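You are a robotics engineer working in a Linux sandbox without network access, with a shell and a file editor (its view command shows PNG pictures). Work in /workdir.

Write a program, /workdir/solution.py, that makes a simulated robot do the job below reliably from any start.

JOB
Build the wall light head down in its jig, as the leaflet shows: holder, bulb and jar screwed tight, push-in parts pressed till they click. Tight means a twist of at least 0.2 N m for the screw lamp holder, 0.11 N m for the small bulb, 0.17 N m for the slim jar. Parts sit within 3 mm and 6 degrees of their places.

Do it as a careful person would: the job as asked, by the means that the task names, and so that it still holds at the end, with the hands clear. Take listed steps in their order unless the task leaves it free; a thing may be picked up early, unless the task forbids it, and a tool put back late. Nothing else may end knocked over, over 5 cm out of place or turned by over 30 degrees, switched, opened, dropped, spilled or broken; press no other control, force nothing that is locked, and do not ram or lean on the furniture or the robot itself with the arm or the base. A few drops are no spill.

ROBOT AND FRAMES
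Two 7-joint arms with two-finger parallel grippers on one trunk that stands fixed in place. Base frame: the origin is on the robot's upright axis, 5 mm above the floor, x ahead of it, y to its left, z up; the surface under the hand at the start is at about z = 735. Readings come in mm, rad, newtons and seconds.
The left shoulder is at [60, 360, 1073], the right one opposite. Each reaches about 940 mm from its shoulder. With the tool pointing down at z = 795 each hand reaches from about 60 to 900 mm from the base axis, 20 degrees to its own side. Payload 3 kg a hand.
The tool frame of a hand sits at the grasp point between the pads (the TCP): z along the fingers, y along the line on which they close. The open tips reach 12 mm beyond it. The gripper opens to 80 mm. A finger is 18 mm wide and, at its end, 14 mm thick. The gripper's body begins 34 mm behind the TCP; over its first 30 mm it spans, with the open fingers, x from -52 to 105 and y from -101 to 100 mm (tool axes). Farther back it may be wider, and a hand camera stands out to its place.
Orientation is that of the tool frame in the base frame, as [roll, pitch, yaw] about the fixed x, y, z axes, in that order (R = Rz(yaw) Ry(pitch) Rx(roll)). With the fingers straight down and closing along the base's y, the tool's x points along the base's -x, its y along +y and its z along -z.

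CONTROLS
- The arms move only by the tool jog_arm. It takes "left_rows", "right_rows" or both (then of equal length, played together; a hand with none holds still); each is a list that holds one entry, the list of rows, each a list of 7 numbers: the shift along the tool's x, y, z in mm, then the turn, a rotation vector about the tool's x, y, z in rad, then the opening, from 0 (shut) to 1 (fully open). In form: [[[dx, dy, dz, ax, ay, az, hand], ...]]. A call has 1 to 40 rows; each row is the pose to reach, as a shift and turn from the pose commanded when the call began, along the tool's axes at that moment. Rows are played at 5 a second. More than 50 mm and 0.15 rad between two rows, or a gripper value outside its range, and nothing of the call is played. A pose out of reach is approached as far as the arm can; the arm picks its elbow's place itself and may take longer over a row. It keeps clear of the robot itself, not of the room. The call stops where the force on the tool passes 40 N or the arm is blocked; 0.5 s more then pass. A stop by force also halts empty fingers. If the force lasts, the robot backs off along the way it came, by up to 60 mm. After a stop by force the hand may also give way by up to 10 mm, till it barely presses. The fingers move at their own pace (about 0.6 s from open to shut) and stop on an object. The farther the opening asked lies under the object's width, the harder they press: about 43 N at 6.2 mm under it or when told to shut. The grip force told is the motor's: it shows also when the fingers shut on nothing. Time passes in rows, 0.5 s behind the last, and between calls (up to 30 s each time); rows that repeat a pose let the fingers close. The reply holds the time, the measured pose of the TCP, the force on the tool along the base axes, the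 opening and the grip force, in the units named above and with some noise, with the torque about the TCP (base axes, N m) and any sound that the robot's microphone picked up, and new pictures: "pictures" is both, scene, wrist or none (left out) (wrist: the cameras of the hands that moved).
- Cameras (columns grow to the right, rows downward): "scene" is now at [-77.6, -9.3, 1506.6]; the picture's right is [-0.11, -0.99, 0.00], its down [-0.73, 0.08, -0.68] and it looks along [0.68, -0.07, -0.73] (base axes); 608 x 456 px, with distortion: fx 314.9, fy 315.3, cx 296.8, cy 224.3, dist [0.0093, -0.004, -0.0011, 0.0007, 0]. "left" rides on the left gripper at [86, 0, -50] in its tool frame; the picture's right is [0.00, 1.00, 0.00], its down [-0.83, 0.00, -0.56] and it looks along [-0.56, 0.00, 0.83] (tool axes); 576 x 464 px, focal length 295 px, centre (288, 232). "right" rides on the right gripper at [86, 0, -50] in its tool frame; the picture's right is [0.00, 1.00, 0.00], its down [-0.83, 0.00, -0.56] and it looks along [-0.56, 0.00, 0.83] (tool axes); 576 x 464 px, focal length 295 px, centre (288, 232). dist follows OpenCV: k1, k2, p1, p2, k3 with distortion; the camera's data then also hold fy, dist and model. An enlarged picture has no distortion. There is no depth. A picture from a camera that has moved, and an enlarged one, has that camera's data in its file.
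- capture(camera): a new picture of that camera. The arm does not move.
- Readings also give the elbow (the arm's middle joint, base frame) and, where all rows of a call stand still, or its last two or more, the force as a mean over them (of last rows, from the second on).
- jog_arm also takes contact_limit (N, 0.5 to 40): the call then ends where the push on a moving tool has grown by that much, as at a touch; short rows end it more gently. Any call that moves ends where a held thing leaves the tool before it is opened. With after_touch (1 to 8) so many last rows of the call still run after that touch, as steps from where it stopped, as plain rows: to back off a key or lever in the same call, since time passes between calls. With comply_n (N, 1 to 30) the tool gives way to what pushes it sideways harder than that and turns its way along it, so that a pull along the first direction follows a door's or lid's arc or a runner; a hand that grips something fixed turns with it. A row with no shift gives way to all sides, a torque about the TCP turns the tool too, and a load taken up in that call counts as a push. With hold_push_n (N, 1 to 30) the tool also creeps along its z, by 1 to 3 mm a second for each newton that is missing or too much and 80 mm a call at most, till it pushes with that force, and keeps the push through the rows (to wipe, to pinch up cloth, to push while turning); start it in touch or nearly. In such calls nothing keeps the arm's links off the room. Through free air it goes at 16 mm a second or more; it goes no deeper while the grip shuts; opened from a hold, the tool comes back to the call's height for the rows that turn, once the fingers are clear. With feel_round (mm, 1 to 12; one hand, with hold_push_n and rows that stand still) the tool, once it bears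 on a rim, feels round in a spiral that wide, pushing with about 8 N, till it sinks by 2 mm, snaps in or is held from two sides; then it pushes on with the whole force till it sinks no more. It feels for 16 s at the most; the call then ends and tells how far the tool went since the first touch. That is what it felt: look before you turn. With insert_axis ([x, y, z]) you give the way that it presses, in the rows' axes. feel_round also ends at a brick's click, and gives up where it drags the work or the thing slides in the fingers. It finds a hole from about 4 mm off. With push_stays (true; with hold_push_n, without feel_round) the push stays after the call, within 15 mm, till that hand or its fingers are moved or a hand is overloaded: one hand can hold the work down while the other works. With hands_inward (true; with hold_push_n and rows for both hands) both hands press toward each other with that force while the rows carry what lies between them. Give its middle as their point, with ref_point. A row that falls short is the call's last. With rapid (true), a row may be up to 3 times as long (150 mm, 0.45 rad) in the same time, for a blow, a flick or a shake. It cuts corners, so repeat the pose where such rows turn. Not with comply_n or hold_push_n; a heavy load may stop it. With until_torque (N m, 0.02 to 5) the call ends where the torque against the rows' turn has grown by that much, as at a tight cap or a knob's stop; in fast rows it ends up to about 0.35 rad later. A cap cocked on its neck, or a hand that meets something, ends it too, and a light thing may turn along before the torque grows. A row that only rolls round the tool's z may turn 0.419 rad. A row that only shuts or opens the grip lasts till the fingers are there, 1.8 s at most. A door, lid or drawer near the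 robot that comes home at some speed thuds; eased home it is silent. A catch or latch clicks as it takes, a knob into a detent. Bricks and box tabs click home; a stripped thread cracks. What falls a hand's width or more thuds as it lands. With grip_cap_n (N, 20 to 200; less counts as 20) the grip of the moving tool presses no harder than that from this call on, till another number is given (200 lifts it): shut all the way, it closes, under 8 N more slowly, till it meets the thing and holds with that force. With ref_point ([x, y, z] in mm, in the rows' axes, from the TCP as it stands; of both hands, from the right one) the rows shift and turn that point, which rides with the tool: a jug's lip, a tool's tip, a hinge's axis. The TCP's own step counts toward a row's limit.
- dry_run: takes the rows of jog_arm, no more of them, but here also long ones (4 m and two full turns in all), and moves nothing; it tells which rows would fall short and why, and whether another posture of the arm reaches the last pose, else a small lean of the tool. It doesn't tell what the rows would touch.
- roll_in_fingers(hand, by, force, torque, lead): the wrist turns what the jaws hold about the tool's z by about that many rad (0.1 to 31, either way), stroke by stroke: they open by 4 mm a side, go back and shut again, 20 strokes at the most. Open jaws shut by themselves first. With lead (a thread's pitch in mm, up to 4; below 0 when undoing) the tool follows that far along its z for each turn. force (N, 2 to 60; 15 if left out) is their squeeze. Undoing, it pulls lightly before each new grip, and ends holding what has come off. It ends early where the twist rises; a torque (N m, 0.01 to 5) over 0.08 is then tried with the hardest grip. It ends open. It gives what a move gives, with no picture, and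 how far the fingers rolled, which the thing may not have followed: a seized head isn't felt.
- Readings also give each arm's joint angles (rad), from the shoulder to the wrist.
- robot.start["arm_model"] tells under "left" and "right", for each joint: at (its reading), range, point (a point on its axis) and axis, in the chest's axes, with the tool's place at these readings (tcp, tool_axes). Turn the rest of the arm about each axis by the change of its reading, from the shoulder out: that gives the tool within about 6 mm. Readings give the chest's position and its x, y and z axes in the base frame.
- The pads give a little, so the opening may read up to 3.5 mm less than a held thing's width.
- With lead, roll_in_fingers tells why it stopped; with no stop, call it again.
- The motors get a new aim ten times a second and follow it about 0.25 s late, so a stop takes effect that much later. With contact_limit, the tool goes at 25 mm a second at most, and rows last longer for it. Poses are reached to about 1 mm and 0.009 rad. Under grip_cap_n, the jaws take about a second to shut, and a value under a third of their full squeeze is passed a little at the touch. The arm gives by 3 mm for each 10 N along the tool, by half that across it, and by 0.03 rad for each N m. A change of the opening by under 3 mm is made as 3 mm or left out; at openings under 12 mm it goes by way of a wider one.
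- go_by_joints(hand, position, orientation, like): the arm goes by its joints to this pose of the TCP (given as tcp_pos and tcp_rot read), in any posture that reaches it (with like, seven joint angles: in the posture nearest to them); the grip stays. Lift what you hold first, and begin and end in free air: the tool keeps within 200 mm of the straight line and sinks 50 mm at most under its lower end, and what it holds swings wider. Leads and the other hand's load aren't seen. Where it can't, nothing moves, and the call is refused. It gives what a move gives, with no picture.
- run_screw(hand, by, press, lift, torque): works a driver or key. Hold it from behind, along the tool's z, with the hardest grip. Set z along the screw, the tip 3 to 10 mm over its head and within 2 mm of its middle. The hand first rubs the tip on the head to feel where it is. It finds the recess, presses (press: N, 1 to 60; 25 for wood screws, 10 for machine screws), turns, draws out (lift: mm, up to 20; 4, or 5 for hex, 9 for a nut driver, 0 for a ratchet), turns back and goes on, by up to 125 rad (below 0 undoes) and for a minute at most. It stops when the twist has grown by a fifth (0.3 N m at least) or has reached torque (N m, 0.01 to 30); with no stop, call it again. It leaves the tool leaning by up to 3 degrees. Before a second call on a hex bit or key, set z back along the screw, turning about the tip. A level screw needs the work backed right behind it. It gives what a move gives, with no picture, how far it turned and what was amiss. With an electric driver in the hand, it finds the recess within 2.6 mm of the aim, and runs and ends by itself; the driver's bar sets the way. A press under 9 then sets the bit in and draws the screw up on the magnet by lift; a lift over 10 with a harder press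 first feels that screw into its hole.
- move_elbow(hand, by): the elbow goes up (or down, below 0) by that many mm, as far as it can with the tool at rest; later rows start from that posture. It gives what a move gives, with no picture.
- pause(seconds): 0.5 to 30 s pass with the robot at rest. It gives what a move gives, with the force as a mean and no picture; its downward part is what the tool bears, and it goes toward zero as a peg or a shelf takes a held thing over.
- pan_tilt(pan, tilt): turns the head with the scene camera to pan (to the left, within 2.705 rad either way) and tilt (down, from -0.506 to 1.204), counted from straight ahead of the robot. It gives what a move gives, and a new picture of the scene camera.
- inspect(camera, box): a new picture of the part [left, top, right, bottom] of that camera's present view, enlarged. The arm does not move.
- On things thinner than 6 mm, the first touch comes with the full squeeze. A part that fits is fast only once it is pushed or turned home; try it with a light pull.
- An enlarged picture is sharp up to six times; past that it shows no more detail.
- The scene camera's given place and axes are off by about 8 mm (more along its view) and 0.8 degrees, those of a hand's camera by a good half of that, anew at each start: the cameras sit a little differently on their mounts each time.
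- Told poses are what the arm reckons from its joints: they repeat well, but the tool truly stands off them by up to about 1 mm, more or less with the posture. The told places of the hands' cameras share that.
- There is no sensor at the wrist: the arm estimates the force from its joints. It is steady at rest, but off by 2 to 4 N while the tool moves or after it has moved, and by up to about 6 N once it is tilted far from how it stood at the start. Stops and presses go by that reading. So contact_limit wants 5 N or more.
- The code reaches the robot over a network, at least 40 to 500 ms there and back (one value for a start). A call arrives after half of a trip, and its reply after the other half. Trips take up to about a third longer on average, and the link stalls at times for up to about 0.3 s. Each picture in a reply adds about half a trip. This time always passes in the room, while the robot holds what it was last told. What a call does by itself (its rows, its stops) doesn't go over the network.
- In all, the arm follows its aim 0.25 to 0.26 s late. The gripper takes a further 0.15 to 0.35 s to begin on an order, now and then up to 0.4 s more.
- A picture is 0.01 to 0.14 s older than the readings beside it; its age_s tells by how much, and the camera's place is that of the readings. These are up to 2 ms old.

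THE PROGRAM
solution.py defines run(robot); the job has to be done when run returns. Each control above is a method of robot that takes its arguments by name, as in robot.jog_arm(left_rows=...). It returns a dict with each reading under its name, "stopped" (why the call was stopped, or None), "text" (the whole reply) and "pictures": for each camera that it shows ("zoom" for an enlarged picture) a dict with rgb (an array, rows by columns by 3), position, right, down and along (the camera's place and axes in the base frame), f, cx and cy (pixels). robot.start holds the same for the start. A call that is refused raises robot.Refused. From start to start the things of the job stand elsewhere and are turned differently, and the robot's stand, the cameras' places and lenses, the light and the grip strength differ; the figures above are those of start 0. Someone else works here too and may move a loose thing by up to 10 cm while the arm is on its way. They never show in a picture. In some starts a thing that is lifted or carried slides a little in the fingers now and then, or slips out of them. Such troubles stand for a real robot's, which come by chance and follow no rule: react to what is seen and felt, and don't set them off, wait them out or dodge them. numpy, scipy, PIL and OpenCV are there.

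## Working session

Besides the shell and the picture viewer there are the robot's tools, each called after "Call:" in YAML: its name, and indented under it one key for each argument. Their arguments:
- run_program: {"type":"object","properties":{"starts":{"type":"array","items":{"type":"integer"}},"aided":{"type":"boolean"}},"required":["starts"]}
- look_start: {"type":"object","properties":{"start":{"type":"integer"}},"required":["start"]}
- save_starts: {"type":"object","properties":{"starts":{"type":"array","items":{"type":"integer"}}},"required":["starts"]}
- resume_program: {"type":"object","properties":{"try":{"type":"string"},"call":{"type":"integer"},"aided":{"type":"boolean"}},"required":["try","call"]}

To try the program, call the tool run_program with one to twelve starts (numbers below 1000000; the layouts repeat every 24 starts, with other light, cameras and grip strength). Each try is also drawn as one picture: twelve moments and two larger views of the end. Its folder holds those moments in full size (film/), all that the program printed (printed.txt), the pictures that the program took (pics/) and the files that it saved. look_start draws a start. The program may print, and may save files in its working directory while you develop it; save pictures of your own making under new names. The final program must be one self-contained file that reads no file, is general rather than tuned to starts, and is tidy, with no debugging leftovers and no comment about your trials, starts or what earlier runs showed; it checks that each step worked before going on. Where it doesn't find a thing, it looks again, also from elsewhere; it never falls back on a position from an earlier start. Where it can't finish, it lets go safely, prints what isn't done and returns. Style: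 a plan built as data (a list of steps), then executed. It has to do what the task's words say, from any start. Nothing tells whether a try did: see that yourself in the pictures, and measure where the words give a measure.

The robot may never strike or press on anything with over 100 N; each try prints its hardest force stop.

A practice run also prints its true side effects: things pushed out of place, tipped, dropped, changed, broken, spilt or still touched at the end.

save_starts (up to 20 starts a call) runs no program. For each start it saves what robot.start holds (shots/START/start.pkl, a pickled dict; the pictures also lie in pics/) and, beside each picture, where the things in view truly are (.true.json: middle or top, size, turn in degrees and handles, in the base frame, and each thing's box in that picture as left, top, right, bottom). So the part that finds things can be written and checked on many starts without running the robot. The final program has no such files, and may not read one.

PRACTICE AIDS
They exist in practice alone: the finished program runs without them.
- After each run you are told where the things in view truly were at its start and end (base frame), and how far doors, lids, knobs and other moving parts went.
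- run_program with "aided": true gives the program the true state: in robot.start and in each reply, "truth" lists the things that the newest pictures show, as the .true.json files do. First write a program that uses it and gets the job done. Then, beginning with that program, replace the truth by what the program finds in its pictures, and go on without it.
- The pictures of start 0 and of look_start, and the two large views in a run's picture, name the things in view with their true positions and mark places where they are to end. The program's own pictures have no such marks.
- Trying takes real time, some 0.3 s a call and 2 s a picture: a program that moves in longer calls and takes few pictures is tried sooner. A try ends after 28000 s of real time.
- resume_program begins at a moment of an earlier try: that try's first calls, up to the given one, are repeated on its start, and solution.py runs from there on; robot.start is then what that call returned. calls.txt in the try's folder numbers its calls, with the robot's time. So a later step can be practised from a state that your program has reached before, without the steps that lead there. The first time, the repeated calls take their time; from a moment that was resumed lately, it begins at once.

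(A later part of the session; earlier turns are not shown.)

```bash
cd /workdir && cat src/80_grasp.py src/25_plan.py
```

```text
# ---------------------------------------------------------------- choosing grasps

# tool is the pose of the TCP in the part's frame; spare is the most that each finger may stand off before closing.
Grasp = namedtuple("Grasp", "tool width cost spare", defaults=[0, 7])
ALL_ROUND = np.arange(24) * PI / 12
CLOSING_Y, CLOSING_X = (0, PI), (PI / 2, -PI / 2)
TILTS = np.array([0, 8, -8, 16, -16, 24, -24, 32]) * DEG


def from_top(width, tip, spins=ALL_ROUND, tilts=TILTS, at=(0, 0), cost=0.0):
    """Grasps along a part's axis, with the fingertips at the height tip."""
    return [Grasp(shift(*at, tip + 6 * np.cos(tilt) + 9 * abs(np.sin(tilt))) @ turn(spin * Z) @ turn(tilt * Y) @ DOWN
                  @ shift(z=-6), width, cost + 3 * abs(tilt)) for spin in spins for tilt in tilts]


def from_side(width, height, depth, spins=ALL_ROUND, cost=0.0, rolls=(0, PI), tilts=(0, 0.25, -0.25, 0.55)):
    """Grasps across a part's axis, which lies depth beyond the TCP; unrolled, the camera is at the part's lower end."""
    return [Grasp(shift(z=height) @ turn(spin * Z) @ turn(-PI / 2 * Y) @ DOWN @ turn(roll * Z) @ turn(tilt * Y)
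                  @ shift(z=-depth), width, cost + 2 * abs(tilt))
            for spin, roll, tilt in itertools.product(spins, rolls, tilts)]


def by_ends(length, depth, spins=ALL_ROUND):
    return from_side(length, length / 2, depth, spins, 0.5, CLOSING_X)


def by_wall(width, tip, radius, bearings=ALL_ROUND[::2], cost=0.0, spare=7):
    """Grasps from the top with one finger inside a ring."""
    return [grasp._replace(tool=turn(bearing * Z) @ grasp.tool, spare=spare)
            for bearing in bearings for grasp in from_top(width, tip, CLOSING_X, TILTS[:5], (radius, 0), cost)]


def flipped(grasps):
    """The same grasps from below, for a part that has fallen on its head."""
    return [grasp._replace(tool=UPSIDE_DOWN @ grasp.tool, cost=grasp.cost + 2) for grasp in grasps]


GRASPS = {
    "hood": from_top(9.8, 124) + from_top(9.8, 137, cost=1) + from_side(9.8, 120, 5, rolls=[PI], tilts=(0, -0.25)),
    "disc": from_top(26, 8) + flipped([grasp._replace(tool=turn(spin * Z) @ grasp.tool) for spin in ALL_ROUND[::2]
                                       for grasp in from_top(76, -9, CLOSING_Y, [0], (27, 0))]),
    "spacer": from_top(20, 35) + from_side(20, 10, 5) + from_side(20, 34, 5),
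    "lid": (from_top(51.8, 2.5) + from_top(51.8, 8, cost=1) + by_wall(4.7, 6, 23.5, cost=2)
            + flipped(from_top(51.8, -10)) + from_side(51.8, 5, 5)),
    "holder": (from_top(27, 19) + from_side(27, 6, 4) + from_side(27, 2, 8, cost=0.5) + from_side(27, 18, 6)
               + from_side(27, 33, 8) + by_ends(37, 6) + flipped(from_top(27, -15))),
    "sleeve": by_wall(7, 12, 14.5, spare=4.5) + by_ends(22, 24.5),
    "pipe": (by_wall(3, 97, 43.4, [0]) + by_wall(3, 95, 43.4, ALL_ROUND[3::3], cost=1.5)
             + flipped(by_wall(3, -15, 43.4, [2, -2]))
             + [grasp._replace(tool=shift(69) @ grasp.tool) for grasp in from_side(40, 20, 30, CLOSING_X, 0, CLOSING_X, (0, 0.25, -0.25))]),
    "connector": (from_top(20, 22, CLOSING_Y) + from_top(20, 26.5, CLOSING_Y, cost=0.3)
                  + [grasp for height, cost in ((6, 0), (0, 0.5), (16, 0), (28, 0.5)) for higher in (0, 1)
                     for grasp in from_side(20, height, 7 + 3.5 * higher, CLOSING_Y, cost + higher)
                     + from_side(14, height, 5 + 5.5 * higher, CLOSING_X, cost + higher)]
                  + by_ends(34, 7, CLOSING_X + CLOSING_Y) + flipped(from_top(14, -14, CLOSING_X))),
    "cover": (from_top(70, 18, CLOSING_Y) + from_top(18.8, 29.5, at=(0, -14), cost=1) + flipped(from_top(44, -18, CLOSING_X))
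              + from_side(70, 12, 6, CLOSING_Y) + from_side(44, 12, 18, CLOSING_X)),
    "grommet": (from_top(18, 11) + from_side(11.6, -2.5, 6) + from_side(11.6, -2.5, 9, cost=0.5)
                + from_side(18, 14, 7) + from_side(18, 22, 9, cost=0.5) + by_ends(26, 8) + flipped(from_top(11.6, -7))),
    "plate": (from_top(3, 82, CLOSING_X, at=(10.5, 10)) + from_top(3, 82, CLOSING_X, at=(10.5, -35), cost=1)
              + [grasp._replace(tool=shift(y=19) @ grasp.tool) for grasp in from_side(5, 65.5, 8, CLOSING_Y, 0, CLOSING_X)
                 if grasp.tool[0, 2] > 0]),
    "pin": (from_top(14, 20) + from_side(6, 3, 7) + from_side(6, 3, 9.5, cost=0.5) + from_side(6, -1.5, 8, cost=1)
            + from_side(14, 21, 8) + from_side(14, 30, 9, cost=0.5) + by_ends(28, 8) + flipped(from_top(6, -11))),
    "bulb": (from_top(31.2, 34) + from_side(13.4, 10, 4) + from_side(13.4, 7, 8, cost=0.5)
             + from_side(31.2, 42, 5)),
    "jar": (from_top(52, 73) + flipped(from_top(42.6, -14))
            + [grasp for height, depth, cost in ((48, 4, 0), (32, 6, 0.5), (80, 6, 0.5))
               for grasp in from_side(52, height, depth, cost=cost, tilts=(0, 0.25, -0.25))]),
    "collar": from_top(60, 12.5) + flipped(by_wall(21.3, -14, 36.4)),
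}
# Where the fingertips press on a part, and how far apart they are.
PRESSES = {
    "hood": from_top(0, 150),
    "disc": from_top(14, 20),
    "spacer": from_top(13, 44),
    "lid": from_top(36, 15),
    "sleeve": from_top(30, 22),
    "pipe": from_top(76, 110),
    "plate": from_top(0, 100, at=(10.5, 0)),
    "connector": from_top(0, 34, CLOSING_Y + CLOSING_X),
    "cover": from_top(0, 28.1, at=(0, 12)),
    "grommet": from_top(0, 26),
    "pin": from_top(0, 28),
    "collar": [grasp for grasp in from_side(65, 18.8, 12, tilts=(0.25, -0.25, 0.42, -0.42)) if grasp.tool[2, 2] < 0],
}
TWO_ENDED = ("spacer", "sleeve")
# The least turn about its axis after which a part looks the same.
SYMMETRY = {"hood": PI / 2, "connector": PI}
SKEWS = [turn_about(6 * Z, (lean, 0, yaw)) for lean, yaw in
         ((0, 0.22), (0, -0.22), (0, 0.45), (0, -0.45), (0.22, 0), (-0.22, 0))]
READY = 40.0  # how far short of a grasp the hand stops for a last look
TOPPLING = ("hood", "plate", "grommet", "pin", "bulb")

Way = namedtuple("Way", "cost arm tool detail")
NO_WAY = Way(np.inf, None, None, None)


def cheapest(ways):
    return min(ways, key=lambda way: way.cost, default=NO_WAY)


def spins_of(part):
    return ALL_ROUND if part.shape.round else np.arange(0, 6.2, SYMMETRY.get(part.name, 2 * PI))


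def effort(arm, tools, way=None):
    """What it costs an arm to reach each tool pose, and the pose beside it that way gives."""
    postures, cost = arm.chain.solve(tools)
    if way:
        cost = np.maximum(cost, arm.chain.track([way(tool) for tool in tools], postures, 10)[1])
    for shunned in arm.shunned:
        apart = np.linalg.norm(np.subtract(tools, shunned) / (0.5, 0.5, 0.5, 100), axis=(1, 2))
        cost += 2 * np.maximum(1 - apart / 1.5, 0)
    return postures, cost


class Planner:
    """Finds the ways to bring one part to its home: directly, or from hand to hand."""

    def __init__(self, hands, part, home, step):
        self.hands, self.rig, self.bench = hands, hands.rig, hands.bench
        self.part, self.home, self.step = part, home, step
        self.known = {}

    def remembered(self, method, arm, grasp):
        likeness = grasp.tool[2] if self.part.shape.round else grasp.tool.ravel()
        key = (method, arm, grasp.width, *np.round(likeness, 2))
            self.known[key] = method(arm, grasp).cost

    def delivery(self, arm, grasp):
        """The tool's pose with the part at home, and how far above that the hand has to let go."""
        if grasp.tool[2, 2] > -0.7:
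            return NO_WAY
        tools = [self.home @ turn(spin * Z) @ grasp.tool for spin in spins_of(self.part)]
        costs = effort(arm, tools, lambda tool: shift(z=self.step.via[0][2] + 40) @ tool)[1]
        costs += 4 * (self.step.torque > 0 and grasp.tool[2, 2] > -0.995)
        best = NO_WAY
        for k in costs.argsort():
            early = 0.0
            while early <= self.step.fall and costs[k] + 0.2 * early < best.cost:
                room = room_between(hand_at(shift(z=early) @ tools[k], grasp.width + 4), self.bench.stack, 4)
                if room > -0.3:
                    cost = costs[k] + 0.2 * early + 0.2 * (4 - room) + 4 * max(0.9 - room, 0)
                    best = cheapest([best, Way(cost, arm, tools[k], early)])
                if room > 0.9:
                    break
                early += max(0.5, 1 - room)
        return best

    def partners(self, giver, grasp):
        """The grasps with which the other hand can take the part over and deliver it, the best first."""
        giving = hand_at(grasp.tool, grasp.width - 1)[:2] + hand_at(grasp.tool, grasp.width + 8)
        ways = [Way(other.cost + self.remembered(self.delivery, giver.other, other) + 1.5
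                    - abs(other.tool[:3, 1] @ grasp.tool[:3, 1]), giver.other, None, other) for other in GRASPS[self.part.name]]
        for way in sorted(ways, key=lambda way: way.cost):
            if np.isfinite(way.cost):
                taking = hand_at(way.detail.tool, way.detail.width - 1)[:2] + hand_at(way.detail.tool, way.detail.width + 12)
                if room_between(giving, taking, 2) > 1.5 and room_between(giving[-1:], taking[-1:], 5) >= 5:
                    yield way

    def partner(self, giver, grasp):
        return next(self.partners(giver, grasp), NO_WAY)

    def hand_over(self, giver, grasp):
        """Where the giving hand holds the part out, and the grasp of the taking one."""
        jig, obstacles = self.bench.jig.place[:3, 3], self.bench.besides(self.part)
        best = NO_WAY
        for partner in itertools.islice(self.partners(giver, grasp), 3):
            link = inv(grasp.tool) @ partner.detail.tool
            apex = turn(swing(unit(Z + link[:3, 2] - 0.01 * X), -Z))
            apex = turn((giver.side * PI / 2 - np.arctan2(-apex[1, 2], -apex[0, 2])) * Z) @ apex
            tools = np.array([pose((x, y, jig[2] + z), turn(yaw * Z) @ turn(lean * Y) @ apex)
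                              for x, y, z, yaw, lean in itertools.product(
                                  jig[0] + np.array([-90, -30, 30]), (-240, -120, 0, 120, 240), (110, 180, 260, 340),
                                  (-0.5, 0, 0.5), (0, 0.5, -0.5, 1.3, -1.3))])
            giving, costs = effort(giver, tools)
            taking, more = effort(giver.other, tools @ link, lambda tool: tool @ shift(z=-60))
            nearness = np.maximum(1 - np.linalg.norm(tools[:, :2, 3] - jig[:2], axis=1) / 170, 0)
            costs = partner.cost + (costs + more) / 2 + (tools[:, 2, 3] - jig[2]) / 200 + 6 * nearness
            for k in costs.argsort():
                if costs[k] < best.cost:
                    bodies = [hand_at(tool, 50) + arm.links(tool, joints) for arm, tool, joints in
                              ((giver, tools[k], giving[k]), (giver.other, tools[k] @ link, taking[k]))]
                    if (room_between(bodies[0] + bodies[1], obstacles, 25) >= 25
                            and all(room_between(one, other[3:], 50) >= 50 for one, other in (bodies, bodies[::-1]))):
                        best = Way(costs[k], giver, tools[k], partner.detail)
        return best

    def onward(self, arm, grasp):
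        """What it costs to go on from a grasp: to deliver, to hand over, or to put the part down and take it anew."""
        if "best" not in self.known:
            self.known["best"] = min(self.remembered(self.delivery, *pair)
                                     for pair in itertools.product(self.rig.arms, GRASPS[self.part.name]))
        direct = self.remembered(self.delivery, arm, grasp)
        if np.isfinite(direct):
            return direct
        return min(3 + self.remembered(self.partner, arm, grasp), self.known["best"] + 9 + self.part.shape.radius / 10)

    def free_spots(self, arm):
        """Spots on the boards that an arm reaches and where there is room for the part, the handiest first."""
        obstacles = self.bench.besides(self.part)
        spots = [apply(board.place, (x, y, 0)) for board in self.bench.boards for x, y in itertools.product(
            *(spread(low + 45, high - 45, 30) for low, high in board.shape.boxes[0, :2]))]
        ring = np.array([outward(bearing, 0) for bearing in ALL_ROUND])
        area = np.vstack([ring * r + 6 * Z for r in spread(0, max(self.part.shape.radius, 36), 6)])
        spots = [spot for spot in spots if min(thing.distance(area + spot, 3) for thing in obstacles) >= 3
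                 and effort(arm, [pose(spot + 100 * Z, DOWN)])[1][0] < 3]
        return sorted(spots, key=lambda spot: max(norm(spot - each.chain.points[0]) for each in self.rig.arms)
                      - 3 * min(thing.distance(spot[None] + 70 * Z, 70) for thing in obstacles))

    def put_down(self, arm, grasp):
        """The tool's pose for laying the part on a free spot, from which it can be taken better."""
        shape, obstacles = self.part.shape, self.bench.besides(self.part)
        rests = [(0, min((resting(shape, attitude @ turn(spin * Z)) for spin in spins_of(self.part)),
                         key=lambda rest: rest[2] @ grasp.tool[:, 2])) for attitude in ATTITUDES[self.part.name]
                 if attitude is not UPRIGHT or self.part.name not in TOPPLING]
        if self.part.name not in CRADLED.values():
            rests.append((100, resting(shape, DOWN @ pose(axes=inv(grasp.tool)))))
        ways = []
        for spot, (cost, rest), yaw in itertools.product(self.free_spots(arm)[:12:3], rests, ALL_ROUND[::4]):
            place = pose(spot) @ turn(yaw * Z) @ rest
            tool = place @ grasp.tool
            if tool[2, 2] < -0.8 and room_between(hand_at(shift(z=4) @ tool, grasp.width + 10), obstacles, 3) > 2:
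                ways.append(Way(effort(arm, [tool])[1][0] + (cost or min(self.pick(place).cost, 100)), arm, tool, None))
        return cheapest(ways)

    def finishing(self, grasps):
        """The easiest of the grasps on the part where it stands in the stack."""
        tools, obstacles = [self.part.place @ grasp.tool for grasp in grasps], self.bench.besides(self.part)
        ways = [Way(cost + grasp.cost, arm, tool, grasp) for arm in self.rig.arms
                for grasp, tool, cost in zip(grasps, tools, effort(arm, tools, lambda tool: shift(z=50) @ tool)[1])]
        best = NO_WAY
        for way in sorted(ways, key=lambda way: way.cost):
            if way.cost < best.cost:
                lowest = shift(z=min(self.home[2, 3] - self.part.place[2, 3], 0)) @ way.tool
                room = room_between(hand_at(lowest, way.detail.width + 4 * (self.step.torque > 0)), obstacles, 4)
                best = cheapest([best, way._replace(cost=way.cost + 0.3 * (4 - room) ** 2)])
        return best

    def room_for(self, tool, opening, obstacles, needed):
        """The least room on the hand's way down to a grasp; the fingertips may come nearer to the ground."""
        room = 4.0
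        for back, up in ((4, 0), (0, 0), (15, 0), (READY, 0), (READY, 30), (READY, 70), (READY, 120), (READY, 170)):
            if room > needed:
                hand = hand_at(shift(z=up) @ tool @ shift(z=-back), opening)
                room = min(room, room_between(hand, obstacles, 4) + 2 * (back == 0))
        return room

    def pick(self, place, skews=(UPRIGHT,)):
        """The best way to take the part from a place; a hand that comes askew turns the part as it closes."""
        obstacles = self.bench.besides(self.part)
        options = [(grasp, skew) for grasp in GRASPS[self.part.name] for skew in skews
                   if (place @ grasp.tool @ skew)[2, 2] < -0.75]
        tools = [place @ grasp.tool @ skew for grasp, skew in options]
        ways = []
        for arm in self.rig.arms if options else ():
            crowding = max(0, 400 - abs(place[1, 3] - self.hands.parking(arm.other)[1, 3])) ** 3 / 2e6
            for (grasp, skew), tool, cost in zip(options, tools, effort(arm, tools, lambda at: at @ shift(z=-READY))[1]):
                if np.isfinite(cost):
                    cost += crowding + grasp.cost + 4 * (1 + tool[2, 2]) + 12 * (3 - np.trace(skew[:3, :3]))
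                    ways.append(Way(cost + self.onward(arm, grasp), arm, tool, (grasp, skew)))
        best = NO_WAY
        for way in sorted(ways, key=lambda way: way.cost):
            grasp, skew = way.detail
            for spare in sorted({2.5, 4.5, grasp.spare}) if way.cost < best.cost else ():
                opening = min((grasp.width + 18 * norm(skew[1, ::2])) / skew[1, 1] + 2 * spare, WIDEST)
                needed = max(4 - np.sqrt((best.cost - way.cost) / 0.5), -1)
                room = self.room_for(way.tool, opening, obstacles, needed)
                if room <= needed:
                    break
                cost = way.cost + 0.5 * (4 - room) ** 2 + 0.2 * (7 - spare)
                best = cheapest([best, Way(cost, way.arm, way.tool, (grasp, opening, skew))])
        return best

    def best_pick(self):
        way = self.pick(self.part.place)
        if way.cost > self.known.get("best", 0) + 9:
            way = cheapest([way, self.pick(self.part.place, SKEWS)])
        return way


# ---------------------------------------------------------------- the plan

# The part goes to the point at of its host. It is lined up at each of the offsets via on the way there, engages at
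# the height entry, may be let go to slide the last fall by itself, and is pushed or screwed home over the last bite.
Step = namedtuple("Step", "part host at via entry fall bite torque lead", defaults=[0, 0, 0, 0])
PLAN = [
    Step("hood", "jig", (0, 0, 18.3), [(0, 0, 47)], 17.7),
    Step("disc", "hood", (0, 0, 52), [(0, 0, 107)], 98, fall=50),
    Step("spacer", "hood", (0, 0, 72), [(0, 0, 86)], 78, fall=6),
    Step("disc", "hood", (0, 0, 116), [(0, 0, 43)], 34, fall=3),
    Step("lid", "hood", (0, 0, 136), [(0, 0, 22)], 14, fall=3),
    Step("holder", "hood", (0, 0, 139), [(0, 0, 20)], 11, bite=10, torque=0.2, lead=1.5),
    Step("sleeve", "holder", (0, 0, 0), [(0, 0, 45)], 37, fall=28),
    Step("pipe", "hood", (0, 0, 52), [(0, 0, 130), (0, 0, 80)], 70, fall=10),
    Step("connector", "pipe", (68.5, 15, 22), [(0, 0, 22)], 10, fall=6, bite=4),
    Step("connector", "pipe", (68.5, -15, 22), [(0, 0, 22)], 10, fall=10, bite=4),
    Step("cover", "pipe", (69.4, 0, 34), [(0, 0, 27)], 6, fall=3, bite=4),
    Step("grommet", "cover", (0, -14, 31), [(0, 0, 17)], 9, bite=6),
    Step("plate", "pipe", (83.3, 0, 0), [(3, 0, 68), (3, 0, 45)], 37, fall=3),
    Step("pin", "plate", (-3, 19, 53), [(0, 0, 23)], 15, fall=9, bite=8),
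    Step("bulb", "holder", (0, 0, 18), [(0, 0, 27)], 19, bite=12, torque=0.11, lead=2.8),
    Step("jar", "lid", (0, 0, 3), [(0, 0, 88), (0, 0, 32)], 12, bite=10, torque=0.17, lead=3),
    Step("collar", "pipe", (0, 0, 103), [(0, 0, 86)], 72, fall=28, bite=6),
]
```

```bash
cd /workdir && cat src/60_bench.py src/70_hands.py
```

```text
# ---------------------------------------------------------------- what is where

FIXTURES = {"jig": leeway(10, 0.15, 5, 0.001), "leaflet": leeway(15, 0.15, 4, 0.03),
            "left board": leeway(15, 0.15, 0.05, 0.0003), "right board": leeway(15, 0.15, 0.05, 0.0003)}
LOOSE = leeway(4, 0.15)
PAIRS = ("disc", "connector")
CRADLED = {"left board": "hood", "right board": "plate"}
TABLE = Shape(Block(WOOD, (250, 1100), (-900, 900), (-60, 0)), step=400)
# From the jig, which stands in the middle of the table: the wall at its left end and the side table at its right end.
SURROUNDINGS = Shape(Block(GREY, (-900, 900), (690, 1200), (0, 1200)), Block(WHITE, (-300, 900), (-1200, -720), (0, 200)),
                     step=900)


class Bench:
    """The table and the things on it, as far as the cameras have shown them."""

    def __init__(self):
        self.things, self.stack = [], []
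        self.height = 735.0

    def named(self, *names):
        return [thing for thing in self.things if thing.name in names]

    @property
    def jig(self):
        return self.things[0]

    @property
    def boards(self):
        return self.named("left board", "right board")

    @property
    def surroundings(self):
        return [Thing("surroundings", SURROUNDINGS, pose(jig.place[:3, 3])) for jig in self.named("jig")]

    def besides(self, *things):
        """The table and all that is on it and round it, but for the given things."""
        return [Thing("table", TABLE, shift(z=self.height)), *self.surroundings,
                *(thing for thing in self.things if thing not in things)]

    def brink(self, point):
        """How far a point lies beyond the nearest platform's edge, the way out over that edge, and its height."""
        edges = [(np.inf, X, 0.0)]
        for platform in self.named(*PLATFORMS):
            local, box = apply(inv(platform.place), point)[:2], platform.shape.boxes[0, :2]
            over = np.concatenate([box[:, 0] - local, local - box[:, 1]])
            edges.append((over.max(), platform.place[:3, :3] @ [-X, -Y, X, Y][over.argmax()], PLATFORMS[platform.name]))
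        return min(edges, key=lambda edge: edge[0])

    def teeters(self, part):
        """Whether a part lies on the very edge of a platform, from where it could roll away."""
        beyond, _, rise = self.brink(apply(part.place, part.shape.centre))
        lowest = apply(part.place, part.shape.points)[:, 2].min()
        return part.shape.round and abs(part.place[2, 2]) < 0.5 and beyond > -3 and lowest > self.height + rise - 2.5

    def grounds(self, shape, middle, reach, cell):
        """Frames of the surfaces in each cell: the table, a platform, or the slope from its edge down."""
        frames = []
        for x, y in itertools.product(*(at + spread(-far, far, cell) for at, far in zip(middle, reach))):
            beyond, out, rise = self.brink((x, y, self.height))
            if beyond > -cell / 2:
                frames.append(shift(x, y, self.height))
            if beyond < cell / 2:
                frames.append(shift(x, y, self.height + rise))
            elif self.things and len(self.boards) < 2:
                frames.append(shift(x, y, self.height + BOARD))
            if abs(beyond - shape.radius / 3) < (cell + shape.radius) / 2:
                slope = turn(min(0.4, 0.8 * rise / shape.radius) * np.cross(Z, out))
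                frames.append(shift(x, y, self.height + 0.67 * rise) @ slope)
        return np.array(frames)

    def find(self, name, clues, middle, reach, fallen=False, hints=()):
        """Adds the likeliest such thing within reach (along x and y) of middle, if it is likely enough."""
        shape = SHAPES[name]
        cell = np.clip(1.3 * shape.radius, 40, 150)
        for clue in clues:
            clue.leave_out(self.things, self.height)
            if shape.colour == GLASS:
                clue.mark_glass(self.named(*PLATFORMS), self.height)
        if name in CRADLED:
            guesses = [shift(*part.place[:2, 3], self.height + BOARD) @ turn((quarter * PI / 2 + yaw) * Z)
                       for part in self.named(CRADLED[name]) for quarter in range(4) for yaw in spread(-0.25, 0.25, 0.1)]
        else:
            guesses = candidates(clues, shape, tumbled(shape) if fallen else ATTITUDES[name],
                                 self.grounds(shape, middle, reach, cell), cell, self.things)
        merit, place = likeliest(clues, shape, [*guesses, *hints], self.things, FIXTURES.get(name, LOOSE))
        found = merit > (0.35 if name == "jig" else 0.1 if name in FIXTURES else 0.27)
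        if found:
            self.things.append(Thing(name, LEAFLET_STAND if name == "leaflet" else shape, place))
        return found

    def calibrate(self, clues, things, reaches):
        """Finds how the cameras truly sit on the hands, from things seen in many postures."""
        views = [clue.view for clue in clues]
        free = {thing: FIXTURES.get(thing.name, LOOSE) for thing in things}
        free.update({view.mount: leeway(8, 0.02) for view in views})
        if max(reaches) < 4:
            free.update({view.slack: SLACK for view in views})
        fit(views, things, free, self.things, reaches)
        self.height = self.jig.place[2, 3]

    def lacks(self, name):
        return len(self.named(name)) < 1 + (name in PAIRS)

    def take_stock(self, clues, names, fallen=False):
        """Looks in the overviews for such things, all round the jig."""
        middle = self.jig.middle
        for name in names:
            area = (middle + 300 * X, (150, 260)) if name == "leaflet" else (middle - 30 * X, (320, 620))
            while self.lacks(name) and self.find(name, clues, *area, fallen):
                pass

    def map_out(self, clues):
        """Calibrates the cameras on the jig and the large parts, then finds all the rest."""
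        self.stack = [self.jig]
        self.calibrate(clues, [self.jig], (16, 12, 9, 7, 5, 4, 3, 2))
        self.calibrate(clues, [self.jig], (2, 1.5, 1))
        self.take_stock(clues, ["leaflet", "hood", "left board", "pipe", "plate", "right board", "disc"])
        self.calibrate(clues, self.named("jig", "hood", "pipe", "disc"), (3, 2, 1.5, 1))
        self.take_stock(clues, ATTITUDES)

    def map_again(self, clues, missing):
        """Finds the loose parts afresh, and the missing one in whatever way it lies."""
        self.things = [thing for thing in self.things if thing in self.stack or thing.name in FIXTURES]
        self.take_stock(clues, ATTITUDES)
        self.take_stock(clues, [missing], fallen=True)


# ---------------------------------------------------------------- getting about and looking

MARGIN = 18.0

# Where the left camera stands from the jig for an overview, its bearing and its tilt; the right one mirrors them.
OUTLOOKS = [((-210, 130, 380), 0, 0.35), ((-270, 0, 250), 0, -0.45), ((-25, -150, 300), 1.4, 0), ((-20, 0, 330), 0, 0.5),
            ((60, 36, 300), -2.6, 0.2), ((-25, 150, 300), -1.4, 0), ((-30, 400, 330), -1.4, 0),
            ((-30, 300, 380), 0, 0.15), ((-210, 330, 380), 0, 0.4)]


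def outward(bearing, elevation):
    return (turn(bearing * Z) @ turn(-elevation * Y))[:3, 0]


class Hands:
    """Takes the hands from place to place clear of everything, and looks with their cameras."""

    def __init__(self, rig, bench):
        self.rig, self.bench = rig, bench

    def obstacles(self):
        return self.bench.besides(*(arm.held for arm in self.rig.arms))

    def route(self, arm, goal):
        """A way to goal over all that stands between; None if it is out of reach or the other arm is in the way."""
        (posture,), (cost,) = arm.chain.solve(goal)
        if np.isinf(cost):
            return None
        poses, postures = arm.sweep(goal, posture)
        obstacles = [thing for thing in self.obstacles() if thing.shape is not SURROUNDINGS]
        other = arm.other.ground() + self.bench.surroundings
        for tool, joints in zip(poses, postures):
            while room_between(arm.body(tool, joints), obstacles, MARGIN) < MARGIN:
                tool[2, 3] += 15
        heights = cv2.dilate(poses[:, 2, 3].copy(), np.ones(3)).ravel()
        poses[:, 2, 3] = np.minimum(np.maximum.accumulate(heights), np.maximum.accumulate(heights[::-1])[::-1])
        rooms = [room_between(arm.body(tool, joints), other, MARGIN) for tool, joints in zip(poses, postures)]
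        rows = paced([arm.pose, *poses, goal], 0.6 if arm.held else 1.0)
        tight = min(rooms) < max(min(rooms[0], rooms[-1]) - 6, min(rooms[0], 4))
        return None if tight or arm.would_meet(rows) else rows

    def travel(self, arm, goal):
        """Takes a hand to goal; the other one makes room if it is empty."""
        route = self.route(arm, goal)
        if not arm.other.held and (route is None or arm.crosses(goal, arm.chain.solve(goal)[0])):
            self.park(arm.other)
            route = self.route(arm, goal)
        if route is None:
            self.park(arm)
            route = self.route(arm, goal)
        self.drive(arm, route)

    def drive(self, arm, route):
        """Follows a route with the elbow up, in legs that are the shorter the nearer the elbow is to the wall."""
        if route is None:
            raise Trouble(f"there is no free way for the {arm.name} hand")
        while route:
            arm.raise_elbow()
            room = min([thing.distance(arm.read("elbow")[None], 900) for thing in self.bench.surroundings], default=200)
            count = max(3, int((room - 100) / 20))
            arm.follow(route[:count])
            route = route[count:]

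    def parking(self, arm):
        aside = max([400, *(arm.side * jig.place[1, 3] + 520 for jig in self.bench.named("jig"))])
        return arm.aimed(np.array([430, arm.side * aside, self.bench.height + 380]), 0, 0.2)

    def park(self, arm):
        """Takes a hand to its own side, edging away from the other arm first where that is needed."""
        if gap(arm.pose, self.parking(arm))[0] < 10:
            return
        route = self.route(arm, self.parking(arm))
        for way in (arm.side * Y, -arm.pose[:3, 2], Z, X, arm.side * Y, Z):
            escape = route is None and self.route(arm, pose(90 * way) @ arm.pose)
            if escape:
                self.drive(arm, escape)
                route = self.route(arm, self.parking(arm))
        self.drive(arm, route)

    def overview(self, arm, eye, bearing, tilt):
        """The clues in an overview from about there; none if the arm cannot get there."""
        inward = unit((arm.chain.points[0] - eye) * (1, 1, 0))
        goals = [arm.aimed(eye + way * inward, bearing, tilt) for way in (0, 50, -50, 100, -100)]
        costs = arm.chain.solve(goals)[1] + 0.7 * np.arange(len(goals))
        if np.isinf(costs.min()):
            return []
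        try:
            self.travel(arm, goals[costs.argmin()])
        except Trouble:
            return []
        return [Clues(arm.overview())]

    def find_jig(self):
        for arm in self.rig.arms:
            self.park(arm)
        for x, arm in itertools.product((420, 520), self.rig.arms):
            clues = self.overview(arm, np.array([x, arm.side * 120, self.bench.height + 390]), 0, 0.3)
            if clues and self.bench.find("jig", clues, (620, 0), (230, 280)):
                return
        raise Trouble("the jig was not found")

    def survey(self):
        """The clues in overviews of the whole table, taken with both cameras."""
        clues = []
        for arm in self.rig.arms:
            self.park(arm.other)
            for eye, bearing, tilt in OUTLOOKS:
                eye = self.bench.jig.place[:3, 3] + np.multiply(eye, (1, arm.side, 1))
                clues += self.overview(arm, eye, arm.side * bearing, tilt)
        return clues

    def vantages(self, arm, points, eyes):
        """Tool poses and postures that show the points from another side than the eyes do, the best first."""
        target, hiding = points.mean(axis=0), self.bench.things + arm.other.body()[:3]
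        spots = []
        for bearing, elevation, far in itertools.product(spread(0, 2 * PI, PI / 7), (0.25, 0.55, 0.95), (210, 310)):
            out = outward(bearing, elevation)
            across = min([norm(np.cross(out, unit(eye - target))) for eye in eyes], default=1)
            spots.append((in_sight(target + far * out, points, hiding).mean() * min(across, 0.9) * (1 - far / 2000)
                          * (1 - 0.4 * abs(elevation - 0.55)), bearing, elevation, far))
        spots = sorted(spots, reverse=True)[:50]
        goals, costs = [], []
        for (worth, bearing, elevation, far), roll, dip in itertools.product(spots, (0, 0.9, -0.9, 1.8, -1.8, PI), (0, 0.4)):
            facing = turn(bearing * Z) @ turn(-(elevation + PI / 2) * Y) @ turn((roll - PI / 2) * Z) @ turn(dip * X)
            goals.append(pose(target + far * outward(bearing, elevation), facing) @ inv(arm.told))
            costs.append(5 * (1 - worth / max(spots[0][0], 0.01)))
        postures, effort = arm.chain.solve(goals)
        costs = costs + effort + 0.25 * np.abs(postures - arm.joints).max(axis=1)
        return [(goals[k], postures[k]) for k in costs.argsort() if np.isfinite(costs[k])]

    def watch(self, arm, points, eyes=(), keep_out=()):
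        """Takes an empty hand to where its camera shows the points well; tells whether there is such a place."""
        obstacles = self.obstacles() + arm.other.ground() + list(keep_out)
        free = (goal for goal, joints in self.vantages(arm, points[sample(len(points), 40)], eyes)
                if not arm.crosses(goal, joints) and room_between(arm.body(goal, joints), obstacles, 27) >= 27)
        for goal in itertools.islice(free, 12):
            try:
                self.drive(arm, self.route(arm, goal))
                return True
            except Trouble:
                continue
        return False

    def close_ups(self, arm, thing, count, views=()):
        """Adds close-ups of a thing from so many more sides to the views."""
        views = list(views)
        for _ in range(count):
            if self.watch(arm, apply(thing.place, thing.shape.points), [view.camera[:3, 3] for view in views]):
                views += arm.close_ups((thing.middle, thing.shape.radius + 12))
        return views

    def nearer(self, point):
        return min(self.rig.arms, key=lambda arm: norm(point - arm.chain.points[0]))
```

```bash
cd /workdir && cat src/50_arm.py; cat lg tx rd | head -60
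```

```text
# ---------------------------------------------------------------- the arms

PALM = Shape(Block(WHITE, (-22, 22), (-101, 101), (-64, -34)), Block(WHITE, (-32, 32), (-103, 103), (-108, -64)),
             Block(BLACK, (-53, -22), (-16, 16), (-80, -42)), Block(BLACK, (70, 106), (-22, 22), (-82, -38)),
             Block(BLACK, (30, 95), (-20, 20), (-115, -78)),
             Lathe(WHITE, [(0, -260), (48, -260), (48, -108), (0, -108)]), step=5)
FINGER = Shape(Block(BLACK, (-9, 9), (0, 14), (-6, 12)), Block(WHITE, (-10.5, 10.5), (3, 20), (-18, -6)),
               Block(WHITE, (-10.5, 10.5), (6, 26), (-34, -18)), step=2)
OCTAGON = np.array([(0, -1), (0.42, -1), (1, -0.42), (1, 0.42), (0.42, 1), (0, 1)])
BALL, BERTH = (Shape(Lathe(WHITE, radius * OCTAGON), step=radius / 4.7) for radius in (66, 100))
WIDEST = 80.0
ROW_SHIFT, ROW_TURN, ROW_DROP = 45.0, 0.14, 18.0


def divide(start, goal, step=ROW_SHIFT, angle=ROW_TURN):
    """Evenly spaced poses on the straight way from start to goal."""
    count = int(np.ceil(max(np.divide(gap(start, goal), (step, angle)).max(), 1)))
    return [between(start, goal, (k + 1) / count) for k in range(count)]


def paced(poses, pace):
    """As few rows as trace the way through the poses, at a share of the greatest speed and slower on the way down."""
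    fine = [step for a, b in zip(poses, poses[1:]) for step in divide(a, b, 4, 0.02)]
    rows = [poses[0]]
    for here, ahead in zip(fine, fine[1:]):
        if np.greater([*gap(rows[-1], ahead), (rows[-1] - ahead)[2, 3]], (pace * ROW_SHIFT, ROW_TURN, ROW_DROP)).any():
            rows.append(here)
    return rows[1:] + fine[-1:] * 2


def joined(first, second, axis):
    """Two pictures side by side, with the brighter one dimmed to match at the seam."""
    gain = np.median((np.take(first, -1, axis) + 1.0) / (np.take(second, 0, axis) + 1.0), axis=0)
    return np.concatenate([first * np.minimum(1 / gain, 1), second * np.minimum(gain, 1)], axis=axis)


def hand_at(tool, width):
    aside = shift(y=width / 2)
    return [Thing("finger", FINGER, tool @ aside), Thing("finger", FINGER, tool @ turn(PI * Z) @ aside),
            Thing("palm", PALM, tool)]


class Rig:
    """The robot with its newest readings; fastened is set when a part is heard to click or felt to be tight."""

    def __init__(self, robot):
        self.robot, self.state = robot, dict(robot.start)
        self.left, self.right = self.arms = Arm(self, "left", 1), Arm(self, "right", -1)
        self.left.other, self.right.other = self.right, self.left
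        self.fastened = False

    def call(self, control, **arguments):
        holds = [arm.hold if arm.held else None for arm in self.arms]
        try:
            reply = getattr(self.robot, control)(**arguments)
            self.state.update(reply)
        except self.robot.Refused as refusal:
            raise Trouble(f"{control} was refused: {refusal}") from refusal
        finally:
            for arm, hold in zip(self.arms, holds):
                if f"{arm.name}_rows" in arguments or arguments.get("hand") == arm.name:
                    arm.take_note(hold)
        self.fastened |= any(sign in reply["text"] for sign in ("snap", "click", "rose to the torque asked"))
        for arm in self.arms:
            if arm.held and (f"({arm.name} hand): the held thing left" in reply["text"] or arm.width < max(arm.held_width - 9, 0.8)):
                raise Dropped(f"the {arm.held.name} slipped out of the {arm.name} hand")
        return reply


class Arm:
    """One arm with its gripper and its camera."""

    def __init__(self, rig, name, side):
        self.rig, self.name, self.side = rig, name, side
        chest = pose(rig.state["chest position"], Rotation.from_matrix(np.array(rig.state["chest axes"]).T).as_matrix())
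        self.chain = Chain(rig.state["arm_model"][name], chest)
        self.opening, self.other, self.mount = WIDEST, None, Offset()
        self.aim, self.held, self.held_width = self.pose, None, 0.0
        self.shunned = []  # tool poses at which the present step went wrong
        self.first = View(rig.state["pictures"][name], self.mount, Offset(), [])
        self.told = inv(self.pose) @ self.first.told

    def read(self, key):
        return np.array(self.rig.state[f"{self.name}_{key}"], float)

    @property
    def pose(self):
        return pose(self.read("tcp_pos"), Rotation.from_euler("xyz", self.read("tcp_rot")).as_matrix())

    @property
    def joints(self):
        return self.read("joint angles")

    @property
    def width(self):
        return float(self.read("grip_width"))

    @property
    def eye(self):
        return (self.pose @ self.told)[:3, 3]

    @property
    def hold(self):
        """The tool's pose in the frame of the thing that it holds."""
        return inv(self.held.place) @ self.pose

    def links(self, tool, joints, ball=BALL):
        """Balls that cover the arm from its foot to the hand."""
        (own,), (points,), (axes,) = self.chain.forward(joints)
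        upper = [*np.linspace(points[1] - 200 * Z, points[1], 3), *np.linspace(points[1], points[3], 4)[1:-1]]
        lower = [*np.linspace(points[3], points[5], 6)[:-1], points[5] + 45 * axes[5], points[5] - 45 * axes[5],
                 apply(own, -245 * Z)]
        return [Thing("arm", ball, pose(middle)) for middle in [*upper, *lower + (tool - own)[:3, 3]]]

    def ground(self):
        """What the other arm has to keep off: this one, with a wide berth round its elbow and forearm."""
        return self.body() + self.links(self.pose, self.joints, BERTH)[4:]

    def body(self, tool=None, joints=None):
        """The forearm, the hand and what it holds: as they stand, or with the tool at the given pose."""
        tool, joints = self.pose if tool is None else tool, self.joints if joints is None else joints
        carried = [self.held.at(tool @ inv(self.hold))] if self.held else []
        return hand_at(tool, max(self.width, self.opening)) + carried + self.links(tool, joints)

    def crosses(self, tool, joints):
        """Whether the arm would lie over or under the other one."""
        own, other = (np.array([part.middle[:2] for part in parts]) for parts in
                      (self.body(tool, joints), self.other.links(self.other.pose, self.other.joints)))
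        return np.linalg.norm(own[:, None] - other, axis=2).min() < 150

    def aimed(self, eye, bearing, tilt):
        """The tool pose that puts the camera at eye, facing the bearing; tilt makes it look more steeply down."""
        axes = turn(bearing * Z) @ turn(tilt * Y) @ DOWN
        return pose(eye - axes[:3, :3] @ self.told[:3, 3], axes)

    def rows(self, poses):
        steps = [inv(self.aim) @ goal for goal in poses]
        return {f"{self.name}_rows": [[[*step[:3, 3].tolist(), *rotvec(step).tolist(), float(self.opening / WIDEST)]
                                       for step in steps]]}

    def would_meet(self, poses):
        """Whether the robot itself is in the way."""
        return "would meet" in self.rig.robot.dry_run(**self.rows(poses[:40]))["text"]

    def play(self, poses, **options):
        """Moves through the poses; returns the last reply."""
        for first in range(0, len(poses), 40):
            batch = poses[first:first + 40]
            rows, self.aim = self.rows(batch), batch[-1]
            reply = self.rig.call("jog_arm", **rows, **options)
            if reply["stopped"]:
                break
        return reply

    def take_note(self, hold):
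        """After a call: reckons what pose is commanded, which the joints' friction hides, and where the load is."""
        close = np.less(gap(self.aim, self.pose), (1.6, 0.015)).all()
        self.aim = between(self.pose, self.aim, 0.65 * close)
        if self.held:
            self.held.place = self.pose @ inv(hold)

    def follow(self, poses, **options):
        reply = self.play(poses, **options)
        if reply["stopped"] or (np.array(gap(self.pose, poses[-1])) > (15, 0.1)).any():
            raise Trouble(f"the {self.name} hand fell short: {reply['stopped']}")

    def line(self, goal, step=20):
        self.follow(divide(self.aim, goal, step))

    def creep(self, goal, way):
        """Comes up to goal along a direction, in ever shorter legs till the tool is well on that line."""
        for back in (2.5, 1.2, 0.5, 0):
            self.line(pose(-back * way) @ goal, 10)
            if norm(np.cross((goal - self.pose)[:3, 3], way)) < 0.4:
                break

    def probe(self, goal, force=7, step=4):
        """Moves towards goal till something is touched; returns how far it still is."""
        self.play(divide(self.aim, goal, step), contact_limit=force)
        return gap(self.pose, goal)[0]

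    def grip(self, opening):
        self.opening = min(opening, WIDEST)
        self.play([self.aim] * 3)

    def raise_elbow(self):
        """Brings the elbow back over the line from shoulder to wrist if it has swung aside."""
        shoulder, elbow, wrist = self.chain.forward(self.joints)[1][0, 1::2]
        if abs((elbow - shoulder) @ unit(np.cross(Z, wrist - shoulder))) > 70:
            self.rig.call("move_elbow", hand=self.name, by=100)

    def sweep(self, goal, joints):
        """Poses and postures on a straight line to a goal and its posture, turning the way round that the joints allow."""
        count = max(gap(self.pose, goal)[0] / 25, np.abs(joints - self.joints).max() / 0.2)
        shares = np.linspace(0, 1, int(count) + 2)[:, None]
        postures = self.joints + shares * (joints - self.joints)
        poses = self.chain.forward(postures)[0]
        poses[:, :3, 3] = self.pose[:3, 3] + shares * (goal - self.pose)[:3, 3]
        poses[0], poses[-1] = self.pose, goal
        return poses, postures

    def view(self, picture, slack):
        return View(picture, self.mount, slack, [part for arm in self.rig.arms for part in hand_at(arm.pose, arm.width)])

    def enlarge(self, box):
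        return self.rig.call("inspect", camera=self.name, box=[int(edge) for edge in box])["pictures"]["zoom"]

    def overview(self):
        """All that the camera sees, put together from four enlarged quarters."""
        half = self.first.size // 2
        tiles = [[self.enlarge([*half * (i, j), *half * (i + 1, j + 1)]) for i in (0, 1)] for j in (0, 1)]
        upper, lower = (joined(left["rgb"], right["rgb"], 1) for left, right in tiles)
        return self.view({**tiles[0][0], "rgb": joined(upper, lower, 0)}, Offset())

    def close_ups(self, *balls):
        """Enlarged pictures of those balls, each a middle and a radius, that lie in the camera's field."""
        views, slack, size = [], Offset(), self.first.size
        for point, radius in balls:
            local = apply(inv(self.pose @ self.told @ self.mount.place), point)
            half = size * np.clip(self.first.f * radius * norm(local) / max(local[2], 1) ** 2 / size[1], 1 / 11.5, 0.5)
            if local[2] > 20 and self.first.inside(self.first.pixels(local), -half[1] / 2):
                middle = np.clip(self.first.pixels(local), half, size - half)
                views.append(self.view(self.enlarge([*middle - half, *middle + half]), slack))
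        return views
#!/bin/bash
# lg run [from-step-regex] : compact log
awk -v s="===== step ${2:-0} " 'index($0,s){p=1} p' /workdir/runs/$1/log.txt | grep -vE "${3:- find |ELBOW|# move_elbow|so far.: .[0-9]+, the hardest at [0-9]+ N.. F| res |probe ->|contact_limit.: 7. +F|watch -> True|^ *[0-9]+ +(locate|study|carry_out|pick_up|take|line_up|let_go|is_home|advance) }" | sed -E 's/^ +//; s/  +/ /g' | cut -c1-${4:-200}
#!/bin/bash
# tx run call... : the telling part of replies
r=$1; shift; for n in "$@"; do grep -E "^$n " /workdir/runs/$r/texts.txt | sed -E 's/ ; left_tcp_pos.*head pan, tilt: \[[^]]*\]//' | cut -c1-900; done
#!/usr/bin/env python3
# rd run hand call... : pose, force, joints of calls
import sys,re
run,hand=sys.argv[1:3]; want=[]
for a in sys.argv[3:]:
    lo,_,hi=a.partition('-'); want+=range(int(lo),int(hi or lo)+1)
for l in open(f'/workdir/runs/{run}/texts.txt'):
    n=int(l.split()[0])
    if n in want:
        g=lambda k:(re.search(hand+'_'+k+r': (\[[^]]*\]|[\d.]+)',l) or [0,''])[1].replace(',','')
        print(n,re.search(r' t: ([\d.]+)',l)[1],g('tcp_pos'),g('tcp_rot'),'F',g('ft_force'),'w',g('grip_width'),g('joint angles') if '-j' in sys.argv[0] else '')
```

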